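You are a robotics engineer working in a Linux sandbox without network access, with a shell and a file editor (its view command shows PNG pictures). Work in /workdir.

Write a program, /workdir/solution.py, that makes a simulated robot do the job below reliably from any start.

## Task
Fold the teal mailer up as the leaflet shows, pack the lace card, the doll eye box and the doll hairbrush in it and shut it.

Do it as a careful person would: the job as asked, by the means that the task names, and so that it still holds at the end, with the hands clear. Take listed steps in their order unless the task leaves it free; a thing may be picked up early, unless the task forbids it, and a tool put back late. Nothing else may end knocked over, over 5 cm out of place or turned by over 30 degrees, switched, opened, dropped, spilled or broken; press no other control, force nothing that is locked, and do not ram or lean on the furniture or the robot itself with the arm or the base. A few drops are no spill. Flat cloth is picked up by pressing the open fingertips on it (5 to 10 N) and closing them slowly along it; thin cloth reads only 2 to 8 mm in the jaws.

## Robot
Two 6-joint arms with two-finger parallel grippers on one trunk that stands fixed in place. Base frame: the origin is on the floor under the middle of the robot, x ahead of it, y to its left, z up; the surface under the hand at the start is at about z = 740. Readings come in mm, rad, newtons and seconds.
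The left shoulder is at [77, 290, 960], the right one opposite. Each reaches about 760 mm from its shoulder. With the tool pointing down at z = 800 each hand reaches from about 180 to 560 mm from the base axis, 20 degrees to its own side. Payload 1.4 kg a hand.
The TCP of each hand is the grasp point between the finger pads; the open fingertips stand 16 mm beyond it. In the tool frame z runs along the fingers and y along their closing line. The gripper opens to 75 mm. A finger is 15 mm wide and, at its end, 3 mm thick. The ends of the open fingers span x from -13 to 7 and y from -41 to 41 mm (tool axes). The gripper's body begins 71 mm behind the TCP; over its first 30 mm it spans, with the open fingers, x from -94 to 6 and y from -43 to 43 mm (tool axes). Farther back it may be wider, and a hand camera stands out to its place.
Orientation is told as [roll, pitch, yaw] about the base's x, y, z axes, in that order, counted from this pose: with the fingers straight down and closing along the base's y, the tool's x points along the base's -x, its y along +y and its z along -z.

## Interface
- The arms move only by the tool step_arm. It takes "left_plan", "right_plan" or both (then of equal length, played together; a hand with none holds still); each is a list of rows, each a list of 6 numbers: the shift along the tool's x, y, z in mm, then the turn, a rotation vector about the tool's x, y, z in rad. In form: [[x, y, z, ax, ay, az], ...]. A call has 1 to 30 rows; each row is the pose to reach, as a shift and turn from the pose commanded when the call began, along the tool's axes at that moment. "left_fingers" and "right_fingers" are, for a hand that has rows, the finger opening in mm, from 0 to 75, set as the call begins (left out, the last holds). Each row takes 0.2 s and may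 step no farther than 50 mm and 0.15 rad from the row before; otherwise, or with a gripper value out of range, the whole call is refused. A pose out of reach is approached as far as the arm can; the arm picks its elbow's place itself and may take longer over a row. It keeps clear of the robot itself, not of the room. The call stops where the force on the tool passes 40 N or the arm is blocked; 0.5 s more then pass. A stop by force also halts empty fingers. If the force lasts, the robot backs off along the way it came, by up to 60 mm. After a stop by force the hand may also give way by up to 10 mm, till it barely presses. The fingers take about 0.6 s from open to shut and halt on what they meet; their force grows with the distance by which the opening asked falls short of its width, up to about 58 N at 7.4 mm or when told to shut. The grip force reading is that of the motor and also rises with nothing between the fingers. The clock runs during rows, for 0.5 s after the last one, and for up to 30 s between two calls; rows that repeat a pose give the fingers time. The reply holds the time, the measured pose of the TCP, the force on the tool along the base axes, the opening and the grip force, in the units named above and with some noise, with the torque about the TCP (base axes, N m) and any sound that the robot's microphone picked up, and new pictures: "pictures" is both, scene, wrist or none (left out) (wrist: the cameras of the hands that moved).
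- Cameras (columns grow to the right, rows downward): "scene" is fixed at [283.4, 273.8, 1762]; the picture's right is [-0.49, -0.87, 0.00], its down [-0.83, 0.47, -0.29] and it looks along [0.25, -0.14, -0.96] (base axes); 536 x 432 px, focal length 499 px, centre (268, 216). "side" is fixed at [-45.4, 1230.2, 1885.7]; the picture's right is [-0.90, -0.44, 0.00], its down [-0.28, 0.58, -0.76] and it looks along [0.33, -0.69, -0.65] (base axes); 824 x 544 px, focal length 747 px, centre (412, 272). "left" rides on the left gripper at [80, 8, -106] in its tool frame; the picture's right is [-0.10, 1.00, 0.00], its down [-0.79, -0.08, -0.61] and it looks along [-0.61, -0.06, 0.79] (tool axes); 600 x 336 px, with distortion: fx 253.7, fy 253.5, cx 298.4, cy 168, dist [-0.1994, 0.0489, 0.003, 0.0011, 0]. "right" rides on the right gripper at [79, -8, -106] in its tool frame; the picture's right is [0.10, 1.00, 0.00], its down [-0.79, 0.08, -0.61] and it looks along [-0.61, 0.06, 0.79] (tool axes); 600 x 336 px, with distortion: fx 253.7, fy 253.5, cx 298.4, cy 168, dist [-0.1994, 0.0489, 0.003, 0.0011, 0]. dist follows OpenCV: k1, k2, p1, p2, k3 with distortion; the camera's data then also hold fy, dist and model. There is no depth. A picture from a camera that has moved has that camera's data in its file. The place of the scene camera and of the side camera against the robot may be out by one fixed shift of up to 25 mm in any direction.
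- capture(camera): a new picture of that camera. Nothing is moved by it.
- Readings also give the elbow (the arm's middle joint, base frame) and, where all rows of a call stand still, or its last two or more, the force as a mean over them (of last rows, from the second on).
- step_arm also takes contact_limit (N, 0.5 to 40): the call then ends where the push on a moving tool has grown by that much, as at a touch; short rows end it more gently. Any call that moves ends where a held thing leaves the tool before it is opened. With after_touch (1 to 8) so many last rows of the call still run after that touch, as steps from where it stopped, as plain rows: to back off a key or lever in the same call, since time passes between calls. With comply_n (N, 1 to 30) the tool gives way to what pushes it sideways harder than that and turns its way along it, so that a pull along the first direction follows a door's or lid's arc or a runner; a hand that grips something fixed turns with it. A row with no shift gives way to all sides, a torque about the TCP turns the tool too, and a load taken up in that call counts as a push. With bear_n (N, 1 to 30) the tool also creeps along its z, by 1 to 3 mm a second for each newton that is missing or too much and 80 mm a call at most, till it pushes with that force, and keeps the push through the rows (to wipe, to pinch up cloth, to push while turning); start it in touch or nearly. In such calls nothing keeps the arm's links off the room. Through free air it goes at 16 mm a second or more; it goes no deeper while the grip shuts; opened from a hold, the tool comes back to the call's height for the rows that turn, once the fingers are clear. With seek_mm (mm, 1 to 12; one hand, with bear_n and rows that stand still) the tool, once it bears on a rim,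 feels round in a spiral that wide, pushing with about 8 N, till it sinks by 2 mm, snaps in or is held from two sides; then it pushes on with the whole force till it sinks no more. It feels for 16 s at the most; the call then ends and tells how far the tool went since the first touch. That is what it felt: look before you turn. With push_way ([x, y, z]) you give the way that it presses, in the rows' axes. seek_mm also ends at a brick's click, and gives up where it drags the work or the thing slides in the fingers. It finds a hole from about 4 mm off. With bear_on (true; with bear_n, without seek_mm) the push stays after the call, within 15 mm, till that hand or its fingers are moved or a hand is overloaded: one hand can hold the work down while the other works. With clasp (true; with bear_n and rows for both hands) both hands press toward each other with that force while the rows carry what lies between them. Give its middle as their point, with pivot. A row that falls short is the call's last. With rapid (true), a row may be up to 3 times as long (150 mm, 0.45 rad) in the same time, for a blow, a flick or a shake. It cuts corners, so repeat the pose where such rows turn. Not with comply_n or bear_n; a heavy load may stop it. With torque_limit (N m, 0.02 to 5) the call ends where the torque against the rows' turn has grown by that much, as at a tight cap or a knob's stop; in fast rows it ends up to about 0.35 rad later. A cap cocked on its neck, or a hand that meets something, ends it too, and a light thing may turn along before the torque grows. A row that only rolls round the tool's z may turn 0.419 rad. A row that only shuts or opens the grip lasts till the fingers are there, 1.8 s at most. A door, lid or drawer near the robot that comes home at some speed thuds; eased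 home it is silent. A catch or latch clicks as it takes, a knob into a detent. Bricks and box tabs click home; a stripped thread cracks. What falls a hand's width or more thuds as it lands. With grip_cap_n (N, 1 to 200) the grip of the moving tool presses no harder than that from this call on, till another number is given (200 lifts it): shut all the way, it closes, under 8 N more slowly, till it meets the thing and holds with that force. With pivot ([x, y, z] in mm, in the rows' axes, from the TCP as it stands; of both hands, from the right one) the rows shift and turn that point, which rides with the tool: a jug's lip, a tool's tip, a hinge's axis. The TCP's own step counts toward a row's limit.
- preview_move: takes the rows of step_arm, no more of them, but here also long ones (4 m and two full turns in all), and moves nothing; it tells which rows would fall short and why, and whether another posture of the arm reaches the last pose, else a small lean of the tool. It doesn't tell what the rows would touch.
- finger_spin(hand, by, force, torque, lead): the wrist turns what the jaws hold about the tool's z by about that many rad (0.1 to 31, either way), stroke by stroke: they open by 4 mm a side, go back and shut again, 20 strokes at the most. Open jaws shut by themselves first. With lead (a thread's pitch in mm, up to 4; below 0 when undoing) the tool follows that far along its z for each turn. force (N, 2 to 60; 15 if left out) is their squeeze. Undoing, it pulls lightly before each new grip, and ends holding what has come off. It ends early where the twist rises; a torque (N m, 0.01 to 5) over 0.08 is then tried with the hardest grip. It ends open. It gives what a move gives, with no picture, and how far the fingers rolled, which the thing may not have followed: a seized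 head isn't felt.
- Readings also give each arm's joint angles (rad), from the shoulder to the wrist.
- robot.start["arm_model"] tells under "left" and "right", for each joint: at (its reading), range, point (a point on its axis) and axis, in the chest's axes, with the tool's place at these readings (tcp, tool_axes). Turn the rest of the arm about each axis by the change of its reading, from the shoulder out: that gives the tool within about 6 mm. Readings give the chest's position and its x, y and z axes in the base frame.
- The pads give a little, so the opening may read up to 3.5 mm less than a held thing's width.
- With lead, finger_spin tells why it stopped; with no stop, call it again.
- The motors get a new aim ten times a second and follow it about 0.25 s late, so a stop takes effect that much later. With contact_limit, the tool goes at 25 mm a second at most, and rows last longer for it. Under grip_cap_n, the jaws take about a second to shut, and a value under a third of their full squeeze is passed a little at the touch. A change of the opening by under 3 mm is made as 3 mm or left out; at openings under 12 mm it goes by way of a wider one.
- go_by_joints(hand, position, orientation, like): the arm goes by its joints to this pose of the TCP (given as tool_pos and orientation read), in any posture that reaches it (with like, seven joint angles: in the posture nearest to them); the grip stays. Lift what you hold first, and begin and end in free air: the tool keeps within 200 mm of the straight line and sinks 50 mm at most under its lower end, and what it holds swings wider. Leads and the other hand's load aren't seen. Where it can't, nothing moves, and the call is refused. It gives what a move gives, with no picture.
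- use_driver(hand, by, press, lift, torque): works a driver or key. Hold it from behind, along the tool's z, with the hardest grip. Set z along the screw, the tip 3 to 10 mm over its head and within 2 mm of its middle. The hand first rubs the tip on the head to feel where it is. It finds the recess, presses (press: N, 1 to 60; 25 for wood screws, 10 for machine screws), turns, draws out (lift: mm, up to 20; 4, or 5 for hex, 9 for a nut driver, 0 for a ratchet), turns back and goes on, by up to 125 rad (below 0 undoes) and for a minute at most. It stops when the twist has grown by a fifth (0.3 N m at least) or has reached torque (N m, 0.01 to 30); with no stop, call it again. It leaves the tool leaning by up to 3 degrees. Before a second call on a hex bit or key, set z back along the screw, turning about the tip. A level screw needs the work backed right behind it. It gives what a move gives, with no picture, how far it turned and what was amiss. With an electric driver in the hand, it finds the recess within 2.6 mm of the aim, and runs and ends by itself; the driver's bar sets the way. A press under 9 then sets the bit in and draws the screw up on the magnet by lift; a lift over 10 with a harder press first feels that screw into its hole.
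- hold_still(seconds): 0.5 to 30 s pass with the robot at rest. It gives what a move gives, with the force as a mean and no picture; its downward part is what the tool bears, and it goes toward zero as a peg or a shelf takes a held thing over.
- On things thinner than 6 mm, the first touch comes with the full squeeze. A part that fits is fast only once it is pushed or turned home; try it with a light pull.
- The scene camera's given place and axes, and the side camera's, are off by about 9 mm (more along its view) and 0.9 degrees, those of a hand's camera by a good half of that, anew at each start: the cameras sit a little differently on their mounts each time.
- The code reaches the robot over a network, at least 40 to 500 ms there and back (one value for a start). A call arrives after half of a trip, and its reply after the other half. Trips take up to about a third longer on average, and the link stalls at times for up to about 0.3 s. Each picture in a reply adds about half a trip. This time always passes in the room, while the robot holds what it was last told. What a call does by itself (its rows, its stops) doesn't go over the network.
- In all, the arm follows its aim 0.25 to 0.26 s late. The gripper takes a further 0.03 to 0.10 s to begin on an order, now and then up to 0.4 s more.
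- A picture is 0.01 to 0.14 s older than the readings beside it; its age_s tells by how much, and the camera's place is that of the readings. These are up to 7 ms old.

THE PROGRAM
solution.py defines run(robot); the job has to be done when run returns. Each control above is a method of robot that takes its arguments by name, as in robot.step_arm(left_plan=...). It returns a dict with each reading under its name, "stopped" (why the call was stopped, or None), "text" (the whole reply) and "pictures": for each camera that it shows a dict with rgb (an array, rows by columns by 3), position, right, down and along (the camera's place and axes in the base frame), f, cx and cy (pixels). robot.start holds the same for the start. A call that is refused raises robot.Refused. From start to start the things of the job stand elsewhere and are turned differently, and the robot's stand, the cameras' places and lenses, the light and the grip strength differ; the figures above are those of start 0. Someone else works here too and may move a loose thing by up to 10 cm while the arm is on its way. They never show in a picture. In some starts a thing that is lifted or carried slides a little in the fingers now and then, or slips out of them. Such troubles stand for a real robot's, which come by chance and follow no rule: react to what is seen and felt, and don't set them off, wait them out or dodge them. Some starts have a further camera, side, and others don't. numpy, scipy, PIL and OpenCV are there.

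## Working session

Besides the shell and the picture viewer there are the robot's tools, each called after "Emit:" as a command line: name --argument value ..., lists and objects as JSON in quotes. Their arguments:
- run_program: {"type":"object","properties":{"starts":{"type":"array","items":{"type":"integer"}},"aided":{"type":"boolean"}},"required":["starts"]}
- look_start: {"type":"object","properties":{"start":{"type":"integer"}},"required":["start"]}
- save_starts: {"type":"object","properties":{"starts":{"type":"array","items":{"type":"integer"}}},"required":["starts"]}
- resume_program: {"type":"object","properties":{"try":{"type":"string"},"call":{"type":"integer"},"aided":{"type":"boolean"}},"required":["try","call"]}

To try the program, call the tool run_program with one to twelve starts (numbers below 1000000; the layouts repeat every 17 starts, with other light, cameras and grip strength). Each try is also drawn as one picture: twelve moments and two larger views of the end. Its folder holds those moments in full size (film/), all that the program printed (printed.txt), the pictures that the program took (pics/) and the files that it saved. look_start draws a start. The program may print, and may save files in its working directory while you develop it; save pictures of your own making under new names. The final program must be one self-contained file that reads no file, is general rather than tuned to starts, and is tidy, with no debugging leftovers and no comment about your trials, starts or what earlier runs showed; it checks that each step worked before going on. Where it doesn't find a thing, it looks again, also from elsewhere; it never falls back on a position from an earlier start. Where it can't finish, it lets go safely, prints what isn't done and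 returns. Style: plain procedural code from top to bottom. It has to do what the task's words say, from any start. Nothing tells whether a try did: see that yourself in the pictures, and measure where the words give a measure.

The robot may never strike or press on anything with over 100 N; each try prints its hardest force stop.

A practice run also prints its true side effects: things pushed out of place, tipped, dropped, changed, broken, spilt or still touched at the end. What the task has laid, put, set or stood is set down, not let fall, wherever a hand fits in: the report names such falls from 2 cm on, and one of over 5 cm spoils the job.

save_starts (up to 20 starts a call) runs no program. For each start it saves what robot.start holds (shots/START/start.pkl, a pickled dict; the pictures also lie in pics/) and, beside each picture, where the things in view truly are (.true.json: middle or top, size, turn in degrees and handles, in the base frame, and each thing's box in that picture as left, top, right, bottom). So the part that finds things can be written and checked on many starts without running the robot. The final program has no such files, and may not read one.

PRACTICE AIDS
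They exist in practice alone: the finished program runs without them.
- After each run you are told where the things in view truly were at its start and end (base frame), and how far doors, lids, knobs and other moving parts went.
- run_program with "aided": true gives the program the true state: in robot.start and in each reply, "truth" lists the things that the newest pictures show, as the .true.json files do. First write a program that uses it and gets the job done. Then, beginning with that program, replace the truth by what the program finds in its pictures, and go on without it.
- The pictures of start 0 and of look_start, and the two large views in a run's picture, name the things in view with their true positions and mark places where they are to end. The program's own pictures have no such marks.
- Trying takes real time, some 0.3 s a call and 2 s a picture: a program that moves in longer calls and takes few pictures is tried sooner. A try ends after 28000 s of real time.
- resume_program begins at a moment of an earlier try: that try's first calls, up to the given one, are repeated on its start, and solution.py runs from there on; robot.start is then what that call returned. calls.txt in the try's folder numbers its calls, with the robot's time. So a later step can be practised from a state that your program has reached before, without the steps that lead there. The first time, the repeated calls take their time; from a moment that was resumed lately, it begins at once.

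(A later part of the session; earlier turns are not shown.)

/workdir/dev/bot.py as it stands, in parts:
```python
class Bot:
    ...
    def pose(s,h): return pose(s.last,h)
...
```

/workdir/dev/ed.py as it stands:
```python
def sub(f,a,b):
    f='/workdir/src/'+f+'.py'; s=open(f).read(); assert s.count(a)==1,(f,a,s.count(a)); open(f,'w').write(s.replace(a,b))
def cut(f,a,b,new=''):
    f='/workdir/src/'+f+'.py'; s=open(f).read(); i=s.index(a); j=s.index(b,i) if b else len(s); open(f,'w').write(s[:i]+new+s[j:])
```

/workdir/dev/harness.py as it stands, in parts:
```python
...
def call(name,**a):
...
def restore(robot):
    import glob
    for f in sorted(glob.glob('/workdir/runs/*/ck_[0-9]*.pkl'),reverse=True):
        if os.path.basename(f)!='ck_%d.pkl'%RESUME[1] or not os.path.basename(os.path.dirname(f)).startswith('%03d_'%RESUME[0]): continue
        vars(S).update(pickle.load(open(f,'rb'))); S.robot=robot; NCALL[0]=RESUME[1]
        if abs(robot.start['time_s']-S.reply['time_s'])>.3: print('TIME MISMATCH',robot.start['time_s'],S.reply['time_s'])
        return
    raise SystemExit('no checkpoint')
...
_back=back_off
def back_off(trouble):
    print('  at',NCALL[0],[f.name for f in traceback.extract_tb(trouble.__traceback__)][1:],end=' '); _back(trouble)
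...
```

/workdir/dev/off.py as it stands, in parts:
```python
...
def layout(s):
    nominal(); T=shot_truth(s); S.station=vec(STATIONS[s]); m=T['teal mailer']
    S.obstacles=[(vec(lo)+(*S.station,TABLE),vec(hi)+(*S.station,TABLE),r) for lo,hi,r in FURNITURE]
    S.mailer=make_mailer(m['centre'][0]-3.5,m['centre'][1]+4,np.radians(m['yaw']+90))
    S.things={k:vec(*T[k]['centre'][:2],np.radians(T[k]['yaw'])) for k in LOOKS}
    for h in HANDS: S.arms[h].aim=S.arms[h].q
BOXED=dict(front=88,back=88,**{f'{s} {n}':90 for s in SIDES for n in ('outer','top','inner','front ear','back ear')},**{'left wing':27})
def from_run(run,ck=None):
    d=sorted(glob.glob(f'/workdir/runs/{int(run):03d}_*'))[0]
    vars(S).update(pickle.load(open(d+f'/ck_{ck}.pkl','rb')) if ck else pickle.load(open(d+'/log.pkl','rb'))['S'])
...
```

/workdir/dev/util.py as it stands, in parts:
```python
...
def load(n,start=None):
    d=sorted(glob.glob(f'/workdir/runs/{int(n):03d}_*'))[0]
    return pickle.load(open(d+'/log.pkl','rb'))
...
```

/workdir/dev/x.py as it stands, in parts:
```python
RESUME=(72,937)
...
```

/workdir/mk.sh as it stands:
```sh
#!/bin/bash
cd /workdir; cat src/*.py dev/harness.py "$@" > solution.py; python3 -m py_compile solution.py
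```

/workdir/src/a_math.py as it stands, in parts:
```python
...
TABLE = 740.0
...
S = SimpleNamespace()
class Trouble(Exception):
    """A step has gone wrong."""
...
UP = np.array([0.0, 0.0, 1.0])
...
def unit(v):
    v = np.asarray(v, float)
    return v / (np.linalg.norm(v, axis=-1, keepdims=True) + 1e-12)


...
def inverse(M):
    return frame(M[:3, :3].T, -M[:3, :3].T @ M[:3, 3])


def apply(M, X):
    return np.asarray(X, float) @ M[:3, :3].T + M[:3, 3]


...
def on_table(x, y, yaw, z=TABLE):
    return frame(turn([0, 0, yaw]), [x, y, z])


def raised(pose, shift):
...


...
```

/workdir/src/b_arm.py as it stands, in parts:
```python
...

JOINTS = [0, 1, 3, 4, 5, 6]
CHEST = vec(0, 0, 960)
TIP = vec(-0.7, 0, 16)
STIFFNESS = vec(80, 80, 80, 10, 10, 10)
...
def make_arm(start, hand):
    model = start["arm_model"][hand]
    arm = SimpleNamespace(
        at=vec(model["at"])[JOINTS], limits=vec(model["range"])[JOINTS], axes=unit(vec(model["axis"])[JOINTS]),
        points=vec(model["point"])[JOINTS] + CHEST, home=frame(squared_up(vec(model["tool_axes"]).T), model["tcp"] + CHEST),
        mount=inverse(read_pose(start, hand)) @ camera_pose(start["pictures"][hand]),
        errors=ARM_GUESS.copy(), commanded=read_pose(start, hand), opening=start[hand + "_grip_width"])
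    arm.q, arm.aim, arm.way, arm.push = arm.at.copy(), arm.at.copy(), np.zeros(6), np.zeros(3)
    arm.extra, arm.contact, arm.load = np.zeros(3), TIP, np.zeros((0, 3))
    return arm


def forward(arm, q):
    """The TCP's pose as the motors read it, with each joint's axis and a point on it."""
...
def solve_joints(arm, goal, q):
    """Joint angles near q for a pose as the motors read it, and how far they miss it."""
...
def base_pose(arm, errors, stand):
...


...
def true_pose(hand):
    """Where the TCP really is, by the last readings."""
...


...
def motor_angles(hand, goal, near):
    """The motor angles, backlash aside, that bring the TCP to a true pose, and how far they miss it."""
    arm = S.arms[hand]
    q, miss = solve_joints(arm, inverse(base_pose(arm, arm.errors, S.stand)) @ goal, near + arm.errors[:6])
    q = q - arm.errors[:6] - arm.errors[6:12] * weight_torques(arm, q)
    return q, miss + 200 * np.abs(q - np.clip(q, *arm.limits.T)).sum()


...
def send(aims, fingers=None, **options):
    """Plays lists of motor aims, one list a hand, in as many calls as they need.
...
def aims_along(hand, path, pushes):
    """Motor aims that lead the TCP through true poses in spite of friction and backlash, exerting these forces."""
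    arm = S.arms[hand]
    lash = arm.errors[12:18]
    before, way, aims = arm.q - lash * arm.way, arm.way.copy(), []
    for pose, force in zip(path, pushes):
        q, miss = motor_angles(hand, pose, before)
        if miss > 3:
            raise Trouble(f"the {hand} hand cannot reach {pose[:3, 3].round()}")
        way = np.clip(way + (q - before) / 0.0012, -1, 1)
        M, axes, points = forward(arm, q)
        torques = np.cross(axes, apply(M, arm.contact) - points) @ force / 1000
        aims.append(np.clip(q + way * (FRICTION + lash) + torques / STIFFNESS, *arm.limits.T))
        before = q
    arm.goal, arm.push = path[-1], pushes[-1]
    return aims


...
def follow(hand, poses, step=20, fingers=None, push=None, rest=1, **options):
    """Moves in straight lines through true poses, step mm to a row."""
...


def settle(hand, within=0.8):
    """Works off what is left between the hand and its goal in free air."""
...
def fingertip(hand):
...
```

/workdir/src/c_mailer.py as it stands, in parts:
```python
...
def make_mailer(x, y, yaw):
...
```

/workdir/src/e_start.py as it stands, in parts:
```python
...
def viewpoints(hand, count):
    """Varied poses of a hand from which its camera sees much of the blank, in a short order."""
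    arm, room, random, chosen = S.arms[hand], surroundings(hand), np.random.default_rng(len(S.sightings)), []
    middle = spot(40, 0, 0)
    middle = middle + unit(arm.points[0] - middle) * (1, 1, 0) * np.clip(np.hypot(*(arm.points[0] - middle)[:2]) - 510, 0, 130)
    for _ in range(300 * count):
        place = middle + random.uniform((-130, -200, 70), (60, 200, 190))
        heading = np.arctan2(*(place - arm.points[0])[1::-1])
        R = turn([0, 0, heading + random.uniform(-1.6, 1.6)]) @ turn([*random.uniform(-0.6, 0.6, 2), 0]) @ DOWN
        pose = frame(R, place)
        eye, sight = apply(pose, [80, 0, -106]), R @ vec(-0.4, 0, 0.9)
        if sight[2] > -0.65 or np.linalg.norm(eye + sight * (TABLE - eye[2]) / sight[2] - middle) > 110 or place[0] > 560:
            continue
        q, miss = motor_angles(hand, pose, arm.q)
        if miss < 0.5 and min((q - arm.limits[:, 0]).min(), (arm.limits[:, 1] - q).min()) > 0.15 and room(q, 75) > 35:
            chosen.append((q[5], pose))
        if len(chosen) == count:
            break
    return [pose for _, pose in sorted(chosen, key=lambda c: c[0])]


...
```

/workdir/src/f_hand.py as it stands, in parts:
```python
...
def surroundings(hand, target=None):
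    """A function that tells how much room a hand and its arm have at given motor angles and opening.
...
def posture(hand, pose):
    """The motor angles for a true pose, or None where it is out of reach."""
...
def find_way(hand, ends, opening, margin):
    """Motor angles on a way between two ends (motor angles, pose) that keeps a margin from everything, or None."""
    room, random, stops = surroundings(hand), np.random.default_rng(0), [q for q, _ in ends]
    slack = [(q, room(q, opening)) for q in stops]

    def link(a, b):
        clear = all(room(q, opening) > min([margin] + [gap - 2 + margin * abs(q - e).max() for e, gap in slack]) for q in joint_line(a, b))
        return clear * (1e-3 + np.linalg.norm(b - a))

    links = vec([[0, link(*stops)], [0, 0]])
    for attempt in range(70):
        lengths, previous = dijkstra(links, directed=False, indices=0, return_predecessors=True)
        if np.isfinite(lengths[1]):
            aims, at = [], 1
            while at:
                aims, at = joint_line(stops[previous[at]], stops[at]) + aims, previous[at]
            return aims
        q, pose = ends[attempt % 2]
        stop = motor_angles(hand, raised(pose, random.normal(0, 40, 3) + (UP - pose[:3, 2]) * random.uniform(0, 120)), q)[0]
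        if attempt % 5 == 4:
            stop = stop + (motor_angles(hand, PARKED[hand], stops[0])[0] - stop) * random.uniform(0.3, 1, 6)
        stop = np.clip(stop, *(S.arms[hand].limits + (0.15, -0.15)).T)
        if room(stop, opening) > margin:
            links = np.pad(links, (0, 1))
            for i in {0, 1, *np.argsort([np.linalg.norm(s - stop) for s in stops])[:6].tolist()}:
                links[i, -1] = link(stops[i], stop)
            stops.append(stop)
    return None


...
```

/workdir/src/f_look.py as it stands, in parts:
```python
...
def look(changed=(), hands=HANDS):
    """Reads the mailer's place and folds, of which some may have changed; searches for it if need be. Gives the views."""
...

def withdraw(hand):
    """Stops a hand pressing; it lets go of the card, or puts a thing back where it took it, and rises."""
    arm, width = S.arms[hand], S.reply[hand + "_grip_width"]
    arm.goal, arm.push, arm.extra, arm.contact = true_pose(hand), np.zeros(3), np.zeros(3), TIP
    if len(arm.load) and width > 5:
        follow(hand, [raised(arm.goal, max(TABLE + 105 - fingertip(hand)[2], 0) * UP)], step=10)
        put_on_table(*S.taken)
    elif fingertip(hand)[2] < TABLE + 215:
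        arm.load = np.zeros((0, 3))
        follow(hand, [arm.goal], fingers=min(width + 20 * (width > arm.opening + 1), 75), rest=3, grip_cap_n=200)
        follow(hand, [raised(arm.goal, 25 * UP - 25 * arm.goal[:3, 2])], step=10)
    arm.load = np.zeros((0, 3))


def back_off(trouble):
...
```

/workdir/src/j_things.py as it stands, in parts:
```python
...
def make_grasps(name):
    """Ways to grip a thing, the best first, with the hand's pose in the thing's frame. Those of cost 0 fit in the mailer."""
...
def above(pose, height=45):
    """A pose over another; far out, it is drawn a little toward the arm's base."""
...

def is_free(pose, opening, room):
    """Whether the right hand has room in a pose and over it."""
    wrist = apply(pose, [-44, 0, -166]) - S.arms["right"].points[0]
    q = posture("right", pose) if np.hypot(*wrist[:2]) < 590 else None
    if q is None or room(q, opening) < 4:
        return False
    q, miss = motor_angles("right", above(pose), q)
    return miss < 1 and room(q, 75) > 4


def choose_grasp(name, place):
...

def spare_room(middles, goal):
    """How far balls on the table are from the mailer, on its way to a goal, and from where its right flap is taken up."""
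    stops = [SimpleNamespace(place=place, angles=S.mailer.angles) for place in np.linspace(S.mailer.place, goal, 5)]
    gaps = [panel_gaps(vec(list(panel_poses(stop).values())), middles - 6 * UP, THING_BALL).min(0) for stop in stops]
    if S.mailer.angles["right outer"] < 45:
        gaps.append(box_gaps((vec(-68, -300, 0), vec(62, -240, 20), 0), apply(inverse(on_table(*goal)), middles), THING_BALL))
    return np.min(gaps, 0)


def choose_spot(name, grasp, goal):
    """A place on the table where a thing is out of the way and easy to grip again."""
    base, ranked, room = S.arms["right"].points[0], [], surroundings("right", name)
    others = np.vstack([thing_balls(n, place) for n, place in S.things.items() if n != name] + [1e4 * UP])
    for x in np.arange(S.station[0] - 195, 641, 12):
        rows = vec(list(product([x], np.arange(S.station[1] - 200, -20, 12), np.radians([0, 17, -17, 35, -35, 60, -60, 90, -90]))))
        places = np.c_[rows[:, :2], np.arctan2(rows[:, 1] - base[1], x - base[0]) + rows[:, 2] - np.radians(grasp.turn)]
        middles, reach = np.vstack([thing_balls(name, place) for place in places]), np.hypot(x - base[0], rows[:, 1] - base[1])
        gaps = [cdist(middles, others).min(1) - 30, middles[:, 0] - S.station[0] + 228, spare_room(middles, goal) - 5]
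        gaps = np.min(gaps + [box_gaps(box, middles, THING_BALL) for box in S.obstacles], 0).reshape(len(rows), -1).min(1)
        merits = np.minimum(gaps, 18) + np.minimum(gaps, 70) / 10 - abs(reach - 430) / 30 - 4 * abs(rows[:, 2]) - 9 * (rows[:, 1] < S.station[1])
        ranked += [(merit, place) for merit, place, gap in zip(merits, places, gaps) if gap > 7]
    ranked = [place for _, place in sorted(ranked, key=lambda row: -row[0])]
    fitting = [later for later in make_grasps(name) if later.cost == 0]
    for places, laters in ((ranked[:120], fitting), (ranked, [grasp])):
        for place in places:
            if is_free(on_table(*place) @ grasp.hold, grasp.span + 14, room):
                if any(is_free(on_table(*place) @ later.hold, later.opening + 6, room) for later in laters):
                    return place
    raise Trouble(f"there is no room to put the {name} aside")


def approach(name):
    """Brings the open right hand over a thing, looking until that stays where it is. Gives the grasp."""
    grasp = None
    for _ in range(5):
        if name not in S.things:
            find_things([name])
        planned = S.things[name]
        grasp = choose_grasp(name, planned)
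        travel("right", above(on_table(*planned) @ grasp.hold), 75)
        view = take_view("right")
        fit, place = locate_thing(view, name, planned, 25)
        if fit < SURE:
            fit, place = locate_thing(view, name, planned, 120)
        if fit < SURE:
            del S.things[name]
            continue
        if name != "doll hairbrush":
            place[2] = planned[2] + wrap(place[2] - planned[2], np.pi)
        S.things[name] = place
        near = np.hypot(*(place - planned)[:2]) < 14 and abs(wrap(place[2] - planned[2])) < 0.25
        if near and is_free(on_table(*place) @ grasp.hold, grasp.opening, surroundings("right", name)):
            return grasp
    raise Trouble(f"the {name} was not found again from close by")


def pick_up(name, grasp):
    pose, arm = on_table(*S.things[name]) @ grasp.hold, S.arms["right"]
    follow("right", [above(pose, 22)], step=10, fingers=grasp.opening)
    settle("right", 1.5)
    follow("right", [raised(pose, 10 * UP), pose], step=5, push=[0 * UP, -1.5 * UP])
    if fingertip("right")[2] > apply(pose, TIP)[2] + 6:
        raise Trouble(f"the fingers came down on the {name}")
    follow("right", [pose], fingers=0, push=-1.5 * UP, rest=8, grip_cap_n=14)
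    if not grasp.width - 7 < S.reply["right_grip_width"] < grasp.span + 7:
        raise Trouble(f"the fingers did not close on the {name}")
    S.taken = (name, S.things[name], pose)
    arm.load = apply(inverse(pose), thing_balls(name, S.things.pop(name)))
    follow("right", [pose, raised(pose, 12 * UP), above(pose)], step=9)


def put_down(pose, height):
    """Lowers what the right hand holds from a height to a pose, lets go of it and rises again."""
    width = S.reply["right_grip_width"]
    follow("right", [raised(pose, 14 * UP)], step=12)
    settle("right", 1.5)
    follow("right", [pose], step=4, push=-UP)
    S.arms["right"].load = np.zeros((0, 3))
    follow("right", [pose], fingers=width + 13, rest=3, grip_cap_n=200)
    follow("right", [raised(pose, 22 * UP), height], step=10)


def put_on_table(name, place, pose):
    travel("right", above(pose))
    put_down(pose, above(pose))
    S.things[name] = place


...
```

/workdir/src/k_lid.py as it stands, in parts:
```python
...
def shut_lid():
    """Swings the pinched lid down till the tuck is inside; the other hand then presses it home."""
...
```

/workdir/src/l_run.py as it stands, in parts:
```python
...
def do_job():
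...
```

```bash
cd /workdir && cat > tmp/t.py <<'E'
exec(open('/workdir/dev/off.py').read())
L=load(73); from_run(73,944); arm=S.arms['right']
for e in L['log']:
    if e['n'] in (945,946,955,956,957,958,959,960,961,962):
        print(e['n'],e['name'],'q',np.degrees(e['q']['right']),'aim',np.degrees(e['aim']['right']),e['goal']['right'][:3,3])
for a in (2,10,14,20,25,30,40,50,60):
    q=arm.q.copy(); q[2]=np.radians(a); M,ax,p=forward(arm,q); print(a,round(np.linalg.norm(p[3]-p[1]),1),end='; ')
print(); print(S.things)
for n in ['doll hairbrush']:
    g=choose_grasp(n,S.things[n]); print(g.cost,g.pitch,g.turn,np.degrees(posture('right',above(on_table(*S.things[n])@g.hold))))
E
python3 tmp/t.py; cat tmp/t3.py; grep -n "pick\|find" runs/061_start14/printed.txt | cut -c1-200
```

```text
945 step_arm q [ 36.9  36.3  15.5  74.1  80.1 -60.7] aim [ 29.4  55.   23.9  59.6  88.  -22.3] [614.4 -77.7 803.4]
946 go_by_joints q [ 37.1  36.6  14.9  74.4  80.2 -60.6] aim [ 37.   36.2  15.4  74.1  80.1 -60.7] [ 475.1   -1.3 1205.6]
955 capture q [24.2 70.  36.6 43.1 96.8 -2.9] aim [23.8 71.4 36.2 43.2 96.4 -3.3] [614.4 -78.  806.8]
956 step_arm q [24.4 76.3 28.8 44.3 96.9 -2.4] aim [24.6 77.8 27.3 45.5 97.2 -2.2] [621.5 -73.2 783.8]
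957 step_arm q [24.6 78.2 26.  46.2 97.  -2.6] aim [24.7 78.4 26.4 46.2 97.3 -3. ] [621.5 -73.2 783.8]
958 step_arm q [24.5 78.2 25.9 45.9 97.  -2.8] aim [24.7 76.2 28.5 44.4 97.3 -3. ] [621.5 -73.2 783.8]
959 step_arm q [24.6 76.4 29.2 44.6 97.3 -2.5] aim [24.7 74.8 30.7 43.4 97.3 -2.3] [621.5 -73.2 783.8]
960 step_arm q [24.5 77.4 26.4 45.6 96.6 -2.9] aim [24.7 77.5 27.5 45.3 96.6 -3. ] [621.5 -73.2 783.8]
961 step_arm q [24.6 82.5 21.4 46.5 96.9 -2.3] aim [24.7 83.4 20.2 47.1 97.2 -2.2] [626.6 -71.1 761.8]
962 step_arm q [24.7 86.3 13.8 49.9 96.8 -2.9] aim [24.6 85.2 18.8 48.3 97.2 -3.1] [626.6 -71.1 761.8]
2 513.6; 10 516.0; 14 516.3; 20 515.6; 25 513.8; 30 511.1; 40 502.8; 50 490.7; 60 474.9; 
{'doll hairbrush': array([618.7, -77.3,   3.5])}
1.5 29 165 [22.7 71.6 33.5 45.5 95.5 13.4]
exec(open('/workdir/dev/off.py').read())
def desc(g,place):
    R=(on_table(*place)@g.hold)[:3,:3]; return f"c{g.cost:.1f} t{g.turn}"
for s in map(int,sys.argv[1:]) if len(sys.argv)>1 else range(17):
    layout(s); goal=vec(min(379,S.station[0]-57),113,0); row=f'{s:2d}'; t0=time.time()
    def stage(k,goal):
        g=choose_grasp(k,S.things[k]); p=choose_spot(k,g,goal); r=f" {k[-4:]} {desc(g,S.things[k])}->{p[0]:.0f},{p[1]:.0f} ({spare_room(thing_balls(k,p),goal).min():.0f});"; S.things[k]=p; return r
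    for k in sorted(LOOKS,key=lambda k:S.things[k][0]):
        if spare_room(thing_balls(k,S.things[k]),goal).min()<9:
            try: row+=stage(k,goal)
            except Trouble as e: row+=f' !!{e}'
    row+=' || '; S.mailer=make_mailer(390,80,-.05); S.mailer.angles.update(BOXED)
    for k in list(LOOKS):
        try:
            for i in range(3):
                g=choose_grasp(k,S.things[k])
                if g.cost==0: break
                row+=stage(k,S.mailer.place)
            else: row+=' !!never clean'
        except Trouble as e: row+=f' !!{e}'
        del S.things[k]
    print(row,'%.0fs'%(time.time()-t0))
1:  find card:s77(-5 -5 -1) card:r79(-4 -6 -1) card:r69(-2 -6 -1)  box:s77(-4 -4 -1)  box:r24(179 -77 80)  box:r52(224 -30 79) rush:s92(-4 -7 -1) rush:r29(-117 -158 -51) rush:r90(-2 -5 -1)
3:  pick[99] c0.0 p22 t0 w40  box:r81(-3 -5 1)  box:r77(-4 -5 -1)
5:  find card:l64(-6 -9 -1) card:r33(172 139 -41) card:s74(-4 -6 -3)  box:l53(229 -18 41)  box:r31(452 162 32)  box:s45(174 -289 2) rush:l90(-5 -11 -3) rush:r46(8 6 -12) rush:s91(-4 -7 -1)  box:r76(-3
6:  pick[128] c0.6 p40 t180 w14 rush:r89(-0 -6 -1) rush:r88(-1 -5 -1)
8:  find card:l64(-5 -6 -1) card:r27(171 144 -52) card:s74(-4 -5 -1)  box:l55(213 -93 37)  box:r32(452 160 28)  box:s45(174 -289 2) rush:l87(-5 -9 -2) rush:r20(-424 225 -115) rush:s92(-5 -7 -2)  box:r
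10:  pick[171] c1.8 p29 t0 w45 card:r75(-4 -5 -1) card:r73(-4 -4 -1)
12:  find card:l59(-7 -4 4) card:r23(-296 309 36) card:s73(-8 -4 -3)  box:l54(6 -6 14)  box:r19(-16 6 34)  box:s81(-5 -3 -2) rush:l89(-6 -7 -2) rush:r26(-423 191 -119) rush:s92(-5 -7 -2)
```

```bash
cd /workdir && python3 - <<'E'
import sys; sys.path.insert(0,'dev')
from ed import *
sub('b_arm','''    arm.q, arm.aim, arm.way''','''    arm.usable = arm.limits.copy()
    arm.usable[ELBOW, 0] = np.radians(21)
    arm.q, arm.aim, arm.way''')
sub('b_arm','''JOINTS = [0, 1, 3, 4, 5, 6]
''','''JOINTS, ELBOW = [0, 1, 3, 4, 5, 6], 2
''')
sub('b_arm','''    q, miss = solve_joints(arm, inverse(base_pose(arm, arm.errors, S.stand)) @ goal, near + arm.errors[:6])
''','''    seed = np.clip(near, *arm.usable.T) + arm.errors[:6]
    q, miss = solve_joints(arm, inverse(base_pose(arm, arm.errors, S.stand)) @ goal, seed)
''')
sub('b_arm','np.abs(q - np.clip(q, *arm.limits.T)).sum()','np.abs(q - np.clip(q, *arm.usable.T)).sum()')
sub('b_arm','torques / STIFFNESS, *arm.limits.T))','torques / STIFFNESS, *arm.usable.T))')
sub('f_hand','(S.arms[hand].limits + (0.15, -0.15))','(S.arms[hand].usable + (0.15, -0.15))')
sub('e_start','min((q - arm.limits[:, 0]).min(), (arm.limits[:, 1] - q).min())','min((q - arm.usable[:, 0]).min(), (arm.usable[:, 1] - q).min())')
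cut('j_things','def is_free(','def spare_room','''def is_free(pose, opening, room, elbow=38):
    """Whether the right hand has room in a pose and over it, with its elbow bent by so many degrees or more."""
    wrist = apply(pose, [-44, 0, -166]) - S.arms["right"].points[0]
    q = posture("right", pose) if np.hypot(*wrist[:2]) < 590 else None
    if q is None or room(q, opening) < 4:
        return False
    high, miss = motor_angles("right", above(pose), q)
    return miss < 1 and room(high, 75) > 4 and min(q[ELBOW], high[ELBOW]) > np.radians(elbow)


def choose_grasp(name, place):
    room, grasps = surroundings("right", name), make_grasps(name)
    for elbow in (32, 24):
        for grasp in grasps:
            if is_free(on_table(*place) @ grasp.hold, grasp.opening, room, elbow):
                return grasp
    raise Trouble(f"there is no way to grip the {name}")


''')
sub('j_things','grasp.opening, surroundings("right", name)):','grasp.opening, surroundings("right", name), 22):')
sub('j_things','[pose, raised(pose, 12 * UP), above(pose)]','[pose, above(pose, 12), above(pose)]')
sub('j_things','[raised(pose, 10 * UP), pose], step=5','[above(pose, 10), pose], step=5')
cut('j_things','def put_down(','def put_on_table','''def put_down(pose, top):
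    """Lowers what the right hand holds from a pose on top to one below, lets go of it and rises again."""
    width, rise = S.reply["right_grip_width"], unit(top[:3, 3] - pose[:3, 3])
    follow("right", [raised(pose, 14 * rise)], step=12)
    settle("right", 1.5)
    follow("right", [pose], step=4, push=-UP)
    S.arms["right"].load = np.zeros((0, 3))
    follow("right", [pose], fingers=width + 13, rest=3, grip_cap_n=200)
    follow("right", [raised(pose, 22 * rise), top], step=10)


''')
cut('f_look','def withdraw(','def back_off','''def withdraw(hand):
    """Stops a hand pressing; it lets go of the card, or puts a thing back where it took it, and rises."""
    arm, width = S.arms[hand], S.reply[hand + "_grip_width"]
    arm.goal, arm.push, arm.extra, arm.contact = true_pose(hand), np.zeros(3), np.zeros(3), TIP
    if len(arm.load) and width > 5:
        put_on_table(*S.taken)
    arm.load = np.zeros((0, 3))
    if fingertip(hand)[2] < TABLE + 215:
        inward = unit((arm.points[0] - fingertip(hand)) * (1, 1, 0)) * (arm.q[ELBOW] < 0.9)
        call("step_arm", grip_cap_n=200, **{hand + "_plan": [[0] * 6] * 4, hand + "_fingers": min(width + 20 * (width > arm.opening + 1), 75)})
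        follow(hand, [raised(arm.goal, 25 * UP - 25 * arm.goal[:3, 2] + 15 * inward)], step=10)


''')
sub('f_look','''        call("step_arm", grip_cap_n=200, **{hand + "_plan": [[0] * 6] * 4, hand + "_fingers": min(width + 20 * (width > arm.opening + 1), 75)})
''','''        send({hand: [arm.q] * 4}, {hand: min(width + 20 * (width > arm.opening + 1), 75)}, grip_cap_n=200)
''')
sub('f_look','''        put_on_table(*S.taken)
    arm.load = np.zeros((0, 3))
''','''        return put_on_table(*S.taken)
    arm.load = np.zeros((0, 3))
''')
s=open('dev/off.py').read()
s=s.replace("['S'])\n","['S'])\n    for a in S.arms.values(): a.usable=a.limits.copy(); a.usable[2,0]=np.radians(21)\n")
open('dev/off.py','w').write(s)
s=open('dev/harness.py').read()
s=s.replace("NCALL[0]=RESUME[1]\n","NCALL[0]=RESUME[1]\n        for a in S.arms.values(): a.usable=a.limits.copy(); a.usable[2,0]=np.radians(21)\n")
open('dev/harness.py','w').write(s)
E
(python3 tmp/t3.py 0 1 2 3 4 5 6 7 > tmp/o1.txt 2>&1 & python3 tmp/t3.py 8 9 10 11 12 13 14 15 16 > tmp/o2.txt 2>&1; wait); cat tmp/o1.txt tmp/o2.txt
```

```text
 0  box c0.0 t180->510,-170 (36); ||  card c1.5 t-15->390,-122 (62); rush c1.1 t180->462,-134 (89); 10s
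 1  box c0.0 t180->242,-108 (39); card c0.0 t180->518,-120 (32); rush c3.3 t-15->494,-300 (97); ||  rush c3.3 t-15->566,-48 (78); 24s
 2  box c0.0 t0->556,-108 (45); card c0.0 t0->556,-348 (157); rush c0.0 t180->484,-108 (21); ||  rush c3.1 t0->496,-96 (55); rush c3.1 t0->496,-96 (55); rush c3.1 t0->496,-96 (55); !!never clean 34s
 3  box c0.0 t0->592,-120 (53); ||  card c1.8 t180->412,-96 (39); rush c8.4 t150->568,-72 (86); 15s
 4 card c0.0 t0->460,-308 (93); ||  4s
 5 ||   box c2.0 t90->472,-174 (122); 5s
 6  box c0.0 t0->626,-110 (50); card c0.0 t0->506,-86 (26); ||  card c1.7 t0->362,-122 (67); 12s
 7 card c0.0 t180->520,-170 (38); rush c1.8 t0->508,-86 (24);  box c4.4 t-15->640,-110 (49); ||  rush c3.2 t-15->460,-134 (72); 19s
 8 rush c0.0 t0->520,-170 (30); card c3.0 t210->508,-86 (22); ||  card c3.2 t195->364,-122 (72);  box c1.8 t180->376,-122 (75); 19s
 9 card c0.0 t180->618,-220 (104); ||  rush c9.0 t30->462,-148 (103); 10s
10 card c0.0 t0->556,-348 (157); rush c1.5 t165->628,-72 (19); ||  7s
11 card c0.0 t0->534,-160 (52); ||   box c2.6 t270->462,-148 (96); 7s
12 ||  rush c3.3 t165->486,-236 (179); 6s
13  box c0.0 t0->506,-348 (148); card c0.0 t180->242,-108 (15); ||  7s
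14  box c0.0 t0->242,-108 (39); rush c0.6 t180->638,-60 (25); ||  card c5.4 t210->410,-96 (51); rush c0.6 t180->566,-60 (74); 26s
15 ||   box c1.5 t15->434,-136 (90); 5s
16  box c0.0 t180->434,-258 (50); ||  5s
```

```bash
cd /workdir && cat > tmp/t.py <<'E'
exec(open('/workdir/dev/off.py').read())
layout(2); S.mailer=make_mailer(390,80,-.05); S.mailer.angles.update(BOXED); name='doll hairbrush'; S.things={}
room=surroundings('right',name); base=S.arms['right'].points[0]
G=[g for g in make_grasps(name) if g.cost==0]
print([(g.pitch,g.turn) for g in G])
for y in range(-40,-190,-20):
    row=''
    for x in range(260,660,20):
        hd=np.arctan2(y-base[1],x-base[0])
        n=sum(any(is_free(on_table(x,y,hd+d)@g.hold,g.opening+6,room) for g in G) for d in np.radians([0,25,-25]))
        row+=' %d'%n
    print(y,row)
E
python3 tmp/t.py
```

```text
[(29, 0), (29, 180), (22, 0), (36, 0), (22, 180), (36, 180)]
-40  1 1 2 2 1 1 1 0 0 0 0 0 0 0 2 2 2 2 2 1
-60  1 1 2 2 2 2 2 1 0 0 0 0 0 0 2 2 2 2 2 2
-80  1 1 1 2 3 3 3 3 3 0 0 0 0 0 2 2 2 2 2 2
-100  1 1 1 2 3 3 3 3 3 1 0 0 0 1 3 3 3 3 2 0
-120  1 1 1 2 3 3 3 3 3 2 1 0 2 3 3 3 3 3 1 0
-140  1 1 0 0 1 1 1 1 1 1 1 1 1 1 1 1 1 1 1 0
-160  0 0 0 0 0 0 0 0 0 0 0 0 0 0 0 0 0 0 0 0
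-180  0 0 0 0 0 0 0 0 0 0 0 0 0 0 0 0 0 0 0 0
```

```bash
cd /workdir && python3 - <<'E'
import sys; sys.path.insert(0,'dev')
from ed import *
cut('j_things','''    ranked = [place for _, place in sorted''','def approach','''    places = np.zeros((0, 3))
    for _, place in sorted(ranked, key=lambda row: -row[0]):
        if not (abs(places - place) < (20, 20, 0.35)).all(1).any():
            places = np.vstack([places, place])
    for laters in ([later for later in make_grasps(name) if later.cost == 0], [grasp]):
        for place in places:
            if is_free(on_table(*place) @ grasp.hold, grasp.span + 14, room):
                if any(is_free(on_table(*place) @ later.hold, later.opening + 6, room) for later in laters):
                    return place
    raise Trouble(f"there is no room to put the {name} aside")


''')
E
(python3 tmp/t3.py 0 1 2 3 4 5 6 7 > tmp/o1.txt 2>&1 & python3 tmp/t3.py 8 9 10 11 12 13 14 15 16 > tmp/o2.txt 2>&1; wait); cat tmp/o1.txt tmp/o2.txt
cat > dev/x.py <<'E'
RESUME=(73,944)
def main():
    S.packed.append('doll eye box'); do_job()
E
./mk.sh dev/x.py
```

```text
 0  box c0.0 t180->510,-170 (36); ||  card c1.5 t-15->390,-122 (62); rush c1.1 t180->474,-134 (78); 10s
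 1  box c0.0 t180->242,-108 (39); card c0.0 t180->518,-120 (32); rush c3.3 t-15->506,-348 (129); ||  13s
 2  box c0.0 t0->556,-108 (45); card c0.0 t0->556,-348 (157); rush c0.0 t180->484,-108 (21); ||  rush c3.1 t0->496,-120 (71); 14s
 3  box c0.0 t0->592,-120 (53); ||  card c1.8 t180->412,-96 (39); rush c8.4 t150->604,-48 (122); 14s
 4 card c0.0 t0->460,-308 (93); ||  4s
 5 ||   box c2.0 t90->472,-174 (122); 4s
 6  box c0.0 t0->614,-98 (38); card c0.0 t0->506,-86 (26); ||  card c1.7 t0->362,-122 (67); 10s
 7 card c0.0 t180->520,-170 (38); rush c1.8 t0->508,-86 (24);  box c4.4 t-15->640,-110 (49); ||  rush c3.2 t-15->496,-122 (68); 17s
 8 rush c0.0 t0->520,-170 (30); card c3.0 t210->508,-86 (22); ||  card c3.2 t195->364,-122 (72);  box c1.8 t180->376,-122 (75); 20s
 9 card c0.0 t180->618,-220 (104); ||  rush c9.0 t30->462,-148 (103); 10s
10 card c0.0 t0->556,-348 (157); rush c1.5 t165->604,-108 (23); ||  6s
11 card c0.0 t0->534,-160 (52); ||   box c2.6 t270->462,-148 (96); 6s
12 ||  rush c3.3 t165->486,-236 (179); 6s
13  box c0.0 t0->506,-348 (148); !!there is no room to put the lace card aside ||  6s
14  box c0.0 t0->242,-108 (39); rush c0.6 t180->530,-360 (151); ||  card c5.4 t210->410,-96 (51); 18s
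15 ||   box c1.5 t15->434,-148 (103); 4s
16  box c0.0 t180->434,-258 (50); ||  4s
```

Emit:
resume_program --try "073_start14" --call 944 --aided true

```text
start 14: the program ran to its end; ended at 2035 s after 299 calls; force stops 0; side effects: none; picture: runs/074_start14/film.png
truly, at the start (base frame, mm): teal mailer middle [334.0, 241.0, 741.0], turned -64.0 degrees; lace card middle [502.0, -90.0, 748.0], turned -128.0 degrees; teal mailer inside top [338.0, 243.0, 743.0], turned -64.0 degrees; doll eye box middle [297.0, -42.0, 748.0], turned 153.0 degrees; doll hairbrush middle [609.0, 21.0, 748.0], turned -164.0 degrees; pinned hair strip middle [285.0, -496.0, 756.0], turned 0.0 degrees; pinned hair strip middle [341.0, -496.0, 756.0], turned 0.0 degrees; teal mailer front wall middle [247.0, 198.0, 741.0], turned to 0.0 degrees (shut 90.0, open 0.0); pinned hair strip middle [397.0, -496.0, 756.0], turned 0.0 degrees; teal mailer back wall middle [422.0, 285.0, 741.0], turned to -0.0 degrees (shut 90.0, open 0.0); teal mailer right outer wall middle [394.0, 120.0, 741.0], turned to -0.0 degrees (shut 90.0, open 0.0); teal mailer right front ear middle [302.0, 89.0, 741.0], turned to -0.0 degrees (shut 90.0, open 0.0); teal mailer left outer wall middle [275.0, 363.0, 741.0], turned to 0.0 degrees (shut 90.0, open 0.0); teal mailer left front ear middle [193.0, 309.0, 741.0], turned to -0.0 degrees (shut 90.0, open 0.0); pinned hair strip middle [453.0, -496.0, 756.0], turned 0.0 degrees; teal mailer right back ear middle [475.0, 174.0, 741.0], turned to 0.0 degrees (shut 90.0, open 0.0)
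truly, at the end (base frame, mm): teal mailer middle [426.0, 85.0, 741.0], turned -91.0 degrees; lace card middle [426.0, 127.0, 751.0], turned 179.0 degrees; teal mailer inside top [430.0, 85.0, 743.0], turned -91.0 degrees; doll eye box middle [425.0, 38.0, 751.0], turned -2.0 degrees; doll hairbrush middle [421.0, 81.0, 751.0], turned -179.0 degrees; teal mailer right lid wing middle [420.0, 0.0, 826.0], turned to 93.5 degrees (shut 90.0, open 0.0); teal mailer right wall top middle [425.0, -10.0, 815.0], turned to 85.5 degrees (shut 90.0, open 0.0); teal mailer tuck flap middle [356.0, 86.0, 875.0], turned to 47.8 degrees (shut 90.0, open 0.0); teal mailer lid middle [437.0, 85.0, 848.0], turned to 54.5 degrees (shut 90.0, open 0.0); teal mailer right outer wall middle [425.0, -14.0, 778.0], turned to 89.7 degrees (shut 90.0, open 0.0); teal mailer right inner wall middle [425.0, -7.0, 779.0], turned to 93.9 degrees (shut 90.0, open 0.0); pinned hair strip middle [397.0, -208.0, 756.0], turned -180.0 degrees; pinned hair strip middle [341.0, -208.0, 756.0], turned -180.0 degrees; light switch rocker middle [785.0, 350.0, 1193.0], turned to 7.0 degrees (shut -7.0, open 7.0); teal mailer front wall middle [365.0, 86.0, 778.0], turned to 90.9 degrees (shut 90.0, open 0.0); pinned hair strip middle [285.0, -208.0, 756.0], turned -180.0 degrees
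truly, parts that move: teal mailer front wall turns from 90 (shut) to 0 (open) degrees: 0 at the start, 0 to 91.1 on the way, 90.9 at the end; teal mailer back wall turns from 90 (shut) to 0 (open) degrees: -0 at the start, -0 to 91.1 on the way, 91 at the end; teal mailer right outer wall turns from 90 (shut) to 0 (open) degrees: -0 at the start, -0 to 90.3 on the way, 89.7 at the end; teal mailer right front ear turns from 90 (shut) to 0 (open) degrees: -0 at the start, -0 to 90 on the way, 89.6 at the end; teal mailer left outer wall turns from 90 (shut) to 0 (open) degrees: 0 at the start, 0 to 90.3 on the way, 89.8 at the end; teal mailer left front ear turns from 90 (shut) to 0 (open) degrees: -0 at the start, -0 to 90 on the way, 89.6 at the end; teal mailer right back ear turns from 90 (shut) to 0 (open) degrees: 0 at the start, 0 to 90 on the way, 89.5 at the end; teal mailer left lid wing turns from 90 (shut) to 0 (open) degrees: 24.5 at the start, 24.5 to 170.1 on the way, 93.6 at the end
  pick[954] c1.8 p36 t180 w14 rush:r90(-2 -5 -2)
pack t1608 (386 73 1) off 2 -9 -0 s96 front=91 back=89/89 LFear=85/90 LBear=84 Lwing=25/24 Louter=90/90 Ltop=97/82 Linner=90/98 RFear=87/90 RBear=86/90 Router=92/90 Rtop=91/88 Rinner=90/92 ck 971
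  find rush:l87(-4 -8 -2) rush:r34(-228 179 72) rush:s47(-229 180 66)
  pick[982] c0.0 p29 t180 w14 rush:r91(-1 -4 -2)
pack t1668 (392 74 0) off 2 -9 -1 s96 Ltop=97/82 Linner=89/98 ck 1001
hold_for_ t1692 (393 86 -6) off 3 -11 -1 s98 Linner=89/98 ck -
fold t1755 (393 87 -6) off 2 -10 -1 s96 Lwing=94/94 Ltop=97/81 Linner=89/98 fold_w~5 ck 1058
hold_for_ t1777 (395 86 -6) off 2 -7 -1 s94 LBear=83/90 Ltop=97/81 Linner=89/100 ck -
fold t1836 (394 87 -7) off 1 -9 -1 s97 LBear=84/90 Ltop=97/79 Linner=89/100 Rwing=94/94 Rtop=91/86 fold_w~5 ck 1114
hold_for_ t1858 (396 88 -6) off 3 -6 -1 s95 LBear=84/90 Ltop=97/79 Linner=89/101 Rtop=91/86 ck -
fold t1914 (395 85 -6) off 2 -9 -0 s97 tuck=55/55 Ltop=97/77 Linner=89/102 Rtop=91/86 bend_t~5 ck 1164
hold_for_ t1939 (395 85 -6) off 2 -7 -1 s95 Ltop=97/77 Linner=89/103 Rtop=91/86 ck -
shut_lid t1982 (425 77 -2) off 1 -11 -0 s75,77,76 lid=74/73 tuck=119/65 Ltop=98/76 Rtop=92/86 pinch_~10 shut_l~17 ck -
fold t2009 (424 80 -1) off 1 -9 -0 s79,79,79,79 lid=54/53 tuck=90/48 Ltop=98/76 Linner=88/104 Rtop=92/86 shut_l~5 ck 1233
STOPPED 1238 stopped in row 2 (left hand): the arm was blocked (hand on something outside); the commanded pose is now the measured one
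  at 1238 ['shut_lid', 'hold_for_lid', 'hold_side', 'settle', 'send'] Backing off: stopped in row 2 (left hand): the arm was blocked (hand on something outside); the commanded pose is now the measured one
  REACH 1242 left h n: row 5 (row 5: joint 4 at its end (1 is at the shoulder); short by 15.0 mm and 0.07 rad)
fold t2035 (424 80 -1) off 1 -9 -0 s lid=54/54 tuck=90/48 Rtop=92/86 TROUBLE the left arm was held back
real 295 cpu 18 sim 2035.0
```

```bash
cd /workdir && cat > dev/x.py <<'E'
RESUME=(74,1164)
def main():
    WATCH.update(every=1,cams=('scene','side'),only=('lid','tuck','back')); shut_lid(); look(['lid','tuck'])
E
./mk.sh dev/x.py; grep -v "^$" runs/055_start5/printed.txt | tail -32 | cut -c1-170
```

```text
tuck 89 w38.9 push -0 -0 -3|tip 58 -50 197|lag -4 2 1 [715] [405.0, 94.0, 741.0] 0 t0 Lwing=93 Rwing=87 tuck=90 F [-1  0  6] [-8 -3 -1]
tuck 100 w33.9 push -0 -0 -3|tip 54 -50 191|lag -1 2 1 [718] [405.0, 94.0, 741.0] 0 t0 Lwing=93 Rwing=87 tuck=104 F [0 2 7] [4 2 4]
tuck 111 w30.1 push -0 -0 -3|tip 48 -52 186|lag 4 4 1 [721] [405.0, 94.0, 741.0] 0 t0 Lwing=93 Rwing=87 tuck=109 F [-1  1  8] [-2 -1  3]
tuck 122 w27.0 push -0 0 -3|tip 49 -49 181|lag 4 1 0 [724] [405.0, 94.0, 741.0] 0 t0 Lwing=93 Rwing=87 tuck=121 F [-1  2  6] [-2 -1  3]
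tuck 133 w22.1 push 0 0 -3|tip 53 -50 180|lag 1 2 -3 [727] [405.0, 94.0, 741.0] 0 t0 Lwing=93 Rwing=87 tuck=129 F [-1  2  6] [-4 -3  4]
tuck 144 w19.5 push 0 1 -3|tip 56 -51 179|lag 0 3 -6 [730] [405.0, 94.0, 741.0] 0 t0 Lwing=93 Rwing=87 tuck=135 F [0 1 8] [-10  -5   4]
tuck 155 w14.9 push 1 1 -4|tip 55 -49 177|lag 3 1 -7 [733] [405.0, 94.0, 741.0] 0 t0 Lwing=93 Rwing=87 tuck=147 F [0 1 6] [-7 -5  6]
CHECKPOINT pinch call 734 t 1037.7
lid 7 w14.7 push 0 0 -3|tip 48 -49 173|lag -1 1 -5 [741] [405.0, 94.0, 741.0] 0 t0 Lwing=93 lid=5 Rwing=87 tuck=151 F [-4 -1 -1] [6 2 7]
lid 14 w15.0 push 0 0 -4|tip 39 -49 172|lag -3 1 -6 [744] [405.0, 94.0, 741.0] 0 t0 Lwing=93 lid=8 Rwing=87 tuck=151 F [-3  0 -2] [7 2 6]
lid 21 w15.0 push -0 1 -4|tip 30 -48 169|lag -5 0 -7 [747] [405.0, 94.0, 741.0] 0 t0 Lwing=93 lid=13 Rwing=87 tuck=152 F [-4 -1 -1] [5 1 7]
lid 28 w15.0 push -0 1 -4|tip 22 -48 166|lag -7 0 -10 [750] [405.0, 94.0, 741.0] 0 t0 Lwing=93 lid=17 Rwing=87 tuck=152 F [-3 -1 -2] [6 2 6]
lid 35 w15.0 push -0 1 -4|tip 10 -48 160|lag -5 -0 -10 [753] [405.0, 95.0, 741.0] 0 t0 Lwing=93 lid=25 Rwing=87 tuck=152 F [-3  0 -1] [3 0 6]
lid 42 w15.0 push -0 2 -4|tip -3 -44 150|lag -1 -4 -7 [756] [406.0, 99.0, 741.0] 0 t0 Lwing=93 lid=36 Rwing=88 tuck=152 F [-4 -1 -1] [3 0 5]
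lid 49 w15.2 push -0 1 -3|tip -13 -44 140|lag 1 -4 -6 [759] [406.0, 99.0, 741.0] 0 t0 Lwing=93 lid=44 Rwing=88 tuck=152 F [-3 -1  0] [2 1 5]
lid 56 w15.2 push 0 1 -3|tip -19 -42 129|lag 2 -6 -4 [762] [408.0, 101.0, 741.0] 0 t0 Lwing=93 lid=52 Rwing=88 tuck=152 F [-2 -1 -2] [ 1 -2  4]
lid 63 w15.2 push 0 1 -3|tip -26 -43 114|lag 3 -5 0 [765] [408.0, 101.0, 741.0] 0 t0 Lwing=93 lid=62 Rwing=89 tuck=152 F [-2  0 -1] [1 0 4]
lid 70 w15.2 push 1 0 -3|tip -30 -44 103|lag 2 -4 1 [768] [409.0, 100.0, 741.0] 0 t0 Lwing=93 lid=70 Rwing=89 tuck=152 F [-3  0  0] [1 1 4]
presser push -0 -0 -2|tip -37 35 109|lag 5 -1 6 [772] [409.0, 98.0, 741.0] 0 t0 Lwing=93 lid=72 Rwing=89 tuck=152 F [0 0 4] [1 2 3]
opened push 0 0 0|tip -33 -50 110|lag 2 2 3 [775] [414.0, 100.0, 741.0] 4 t0 Lwing=93 lid=72 Rwing=89 tuck=103 F [2 0 3] [ 2  3 -2]
press 73 push 0 0 -2|tip -37 35 106|lag 3 -1 3 [779] [414.0, 101.0, 742.0] 4 t0 Lwing=93 lid=74 Rwing=89 tuck=102 F [ 4 -2  1] [ 3  2 -2]
press 77 push 0 0 -2|tip -38 35 100|lag 2 -1 3 [782] [414.0, 101.0, 742.0] 4 t0 Lwing=93 lid=77 Rwing=89 tuck=100 F [1 1 4] [ 4  2 -2]
press 81 push 0 0 -1|tip -39 35 92|lag 2 -1 4 [785] [414.0, 101.0, 742.0] 4 t0 Lwing=93 lid=82 tuck=97 F [1 0 3] [ 2  3 -1]
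press 85 push -0 0 -1|tip -40 35 87|lag 1 -1 2 [788] [414.0, 101.0, 741.0] 4 t0 Lwing=93 lid=84 tuck=95 F [1 0 4] [ 2  2 -2]
press 88 push -0 -0 -0|tip -40 35 82|lag 1 -1 1 [791] [414.0, 101.0, 741.0] 4 t0 Lwing=93 lid=87 tuck=93 F [1 1 3] [ 1  2 -1]
press 90 push -0 -0 -0|tip -40 35 79|lag 1 -1 1 [794] [414.0, 101.0, 741.0] 4 t0 Lwing=93 lid=89 tuck=92 F [-1  1  5] [ 2  1 -2]
borne push -0 -0 -10|tip -46 38 74|lag 6 -3 5 [797] [408.0, 103.0, 741.0] 5 t0 Lwing=93 lid=91 tuck=91 F [0 0 6] [ 2  3 -2]
shut [803] [408.0, 103.0, 741.0] 5 t0 back=91.0 front=89.3 LFear=90 Linner=103 Louter=90 Ltop=77 Lwing=93 lid=78 RFear=90 Rinner=88 Router=90 Rtop=91 Rwing=89 tuck=100 F 
   fit [403.9 106.8] 4.8 259 [0.6 0.6]
later [806] [408.0, 103.0, 741.0] 5 t0 back=91.0 front=89.3 Linner=103 Louter=90 Ltop=77 Lwing=93 lid=78 Router=90 Rtop=91 Rwing=89 tuck=100 F [-4  0 -1] [-5 -2 -1]
CHECKPOINT shut call 807 t 1096.5
real 228 cpu 4
```

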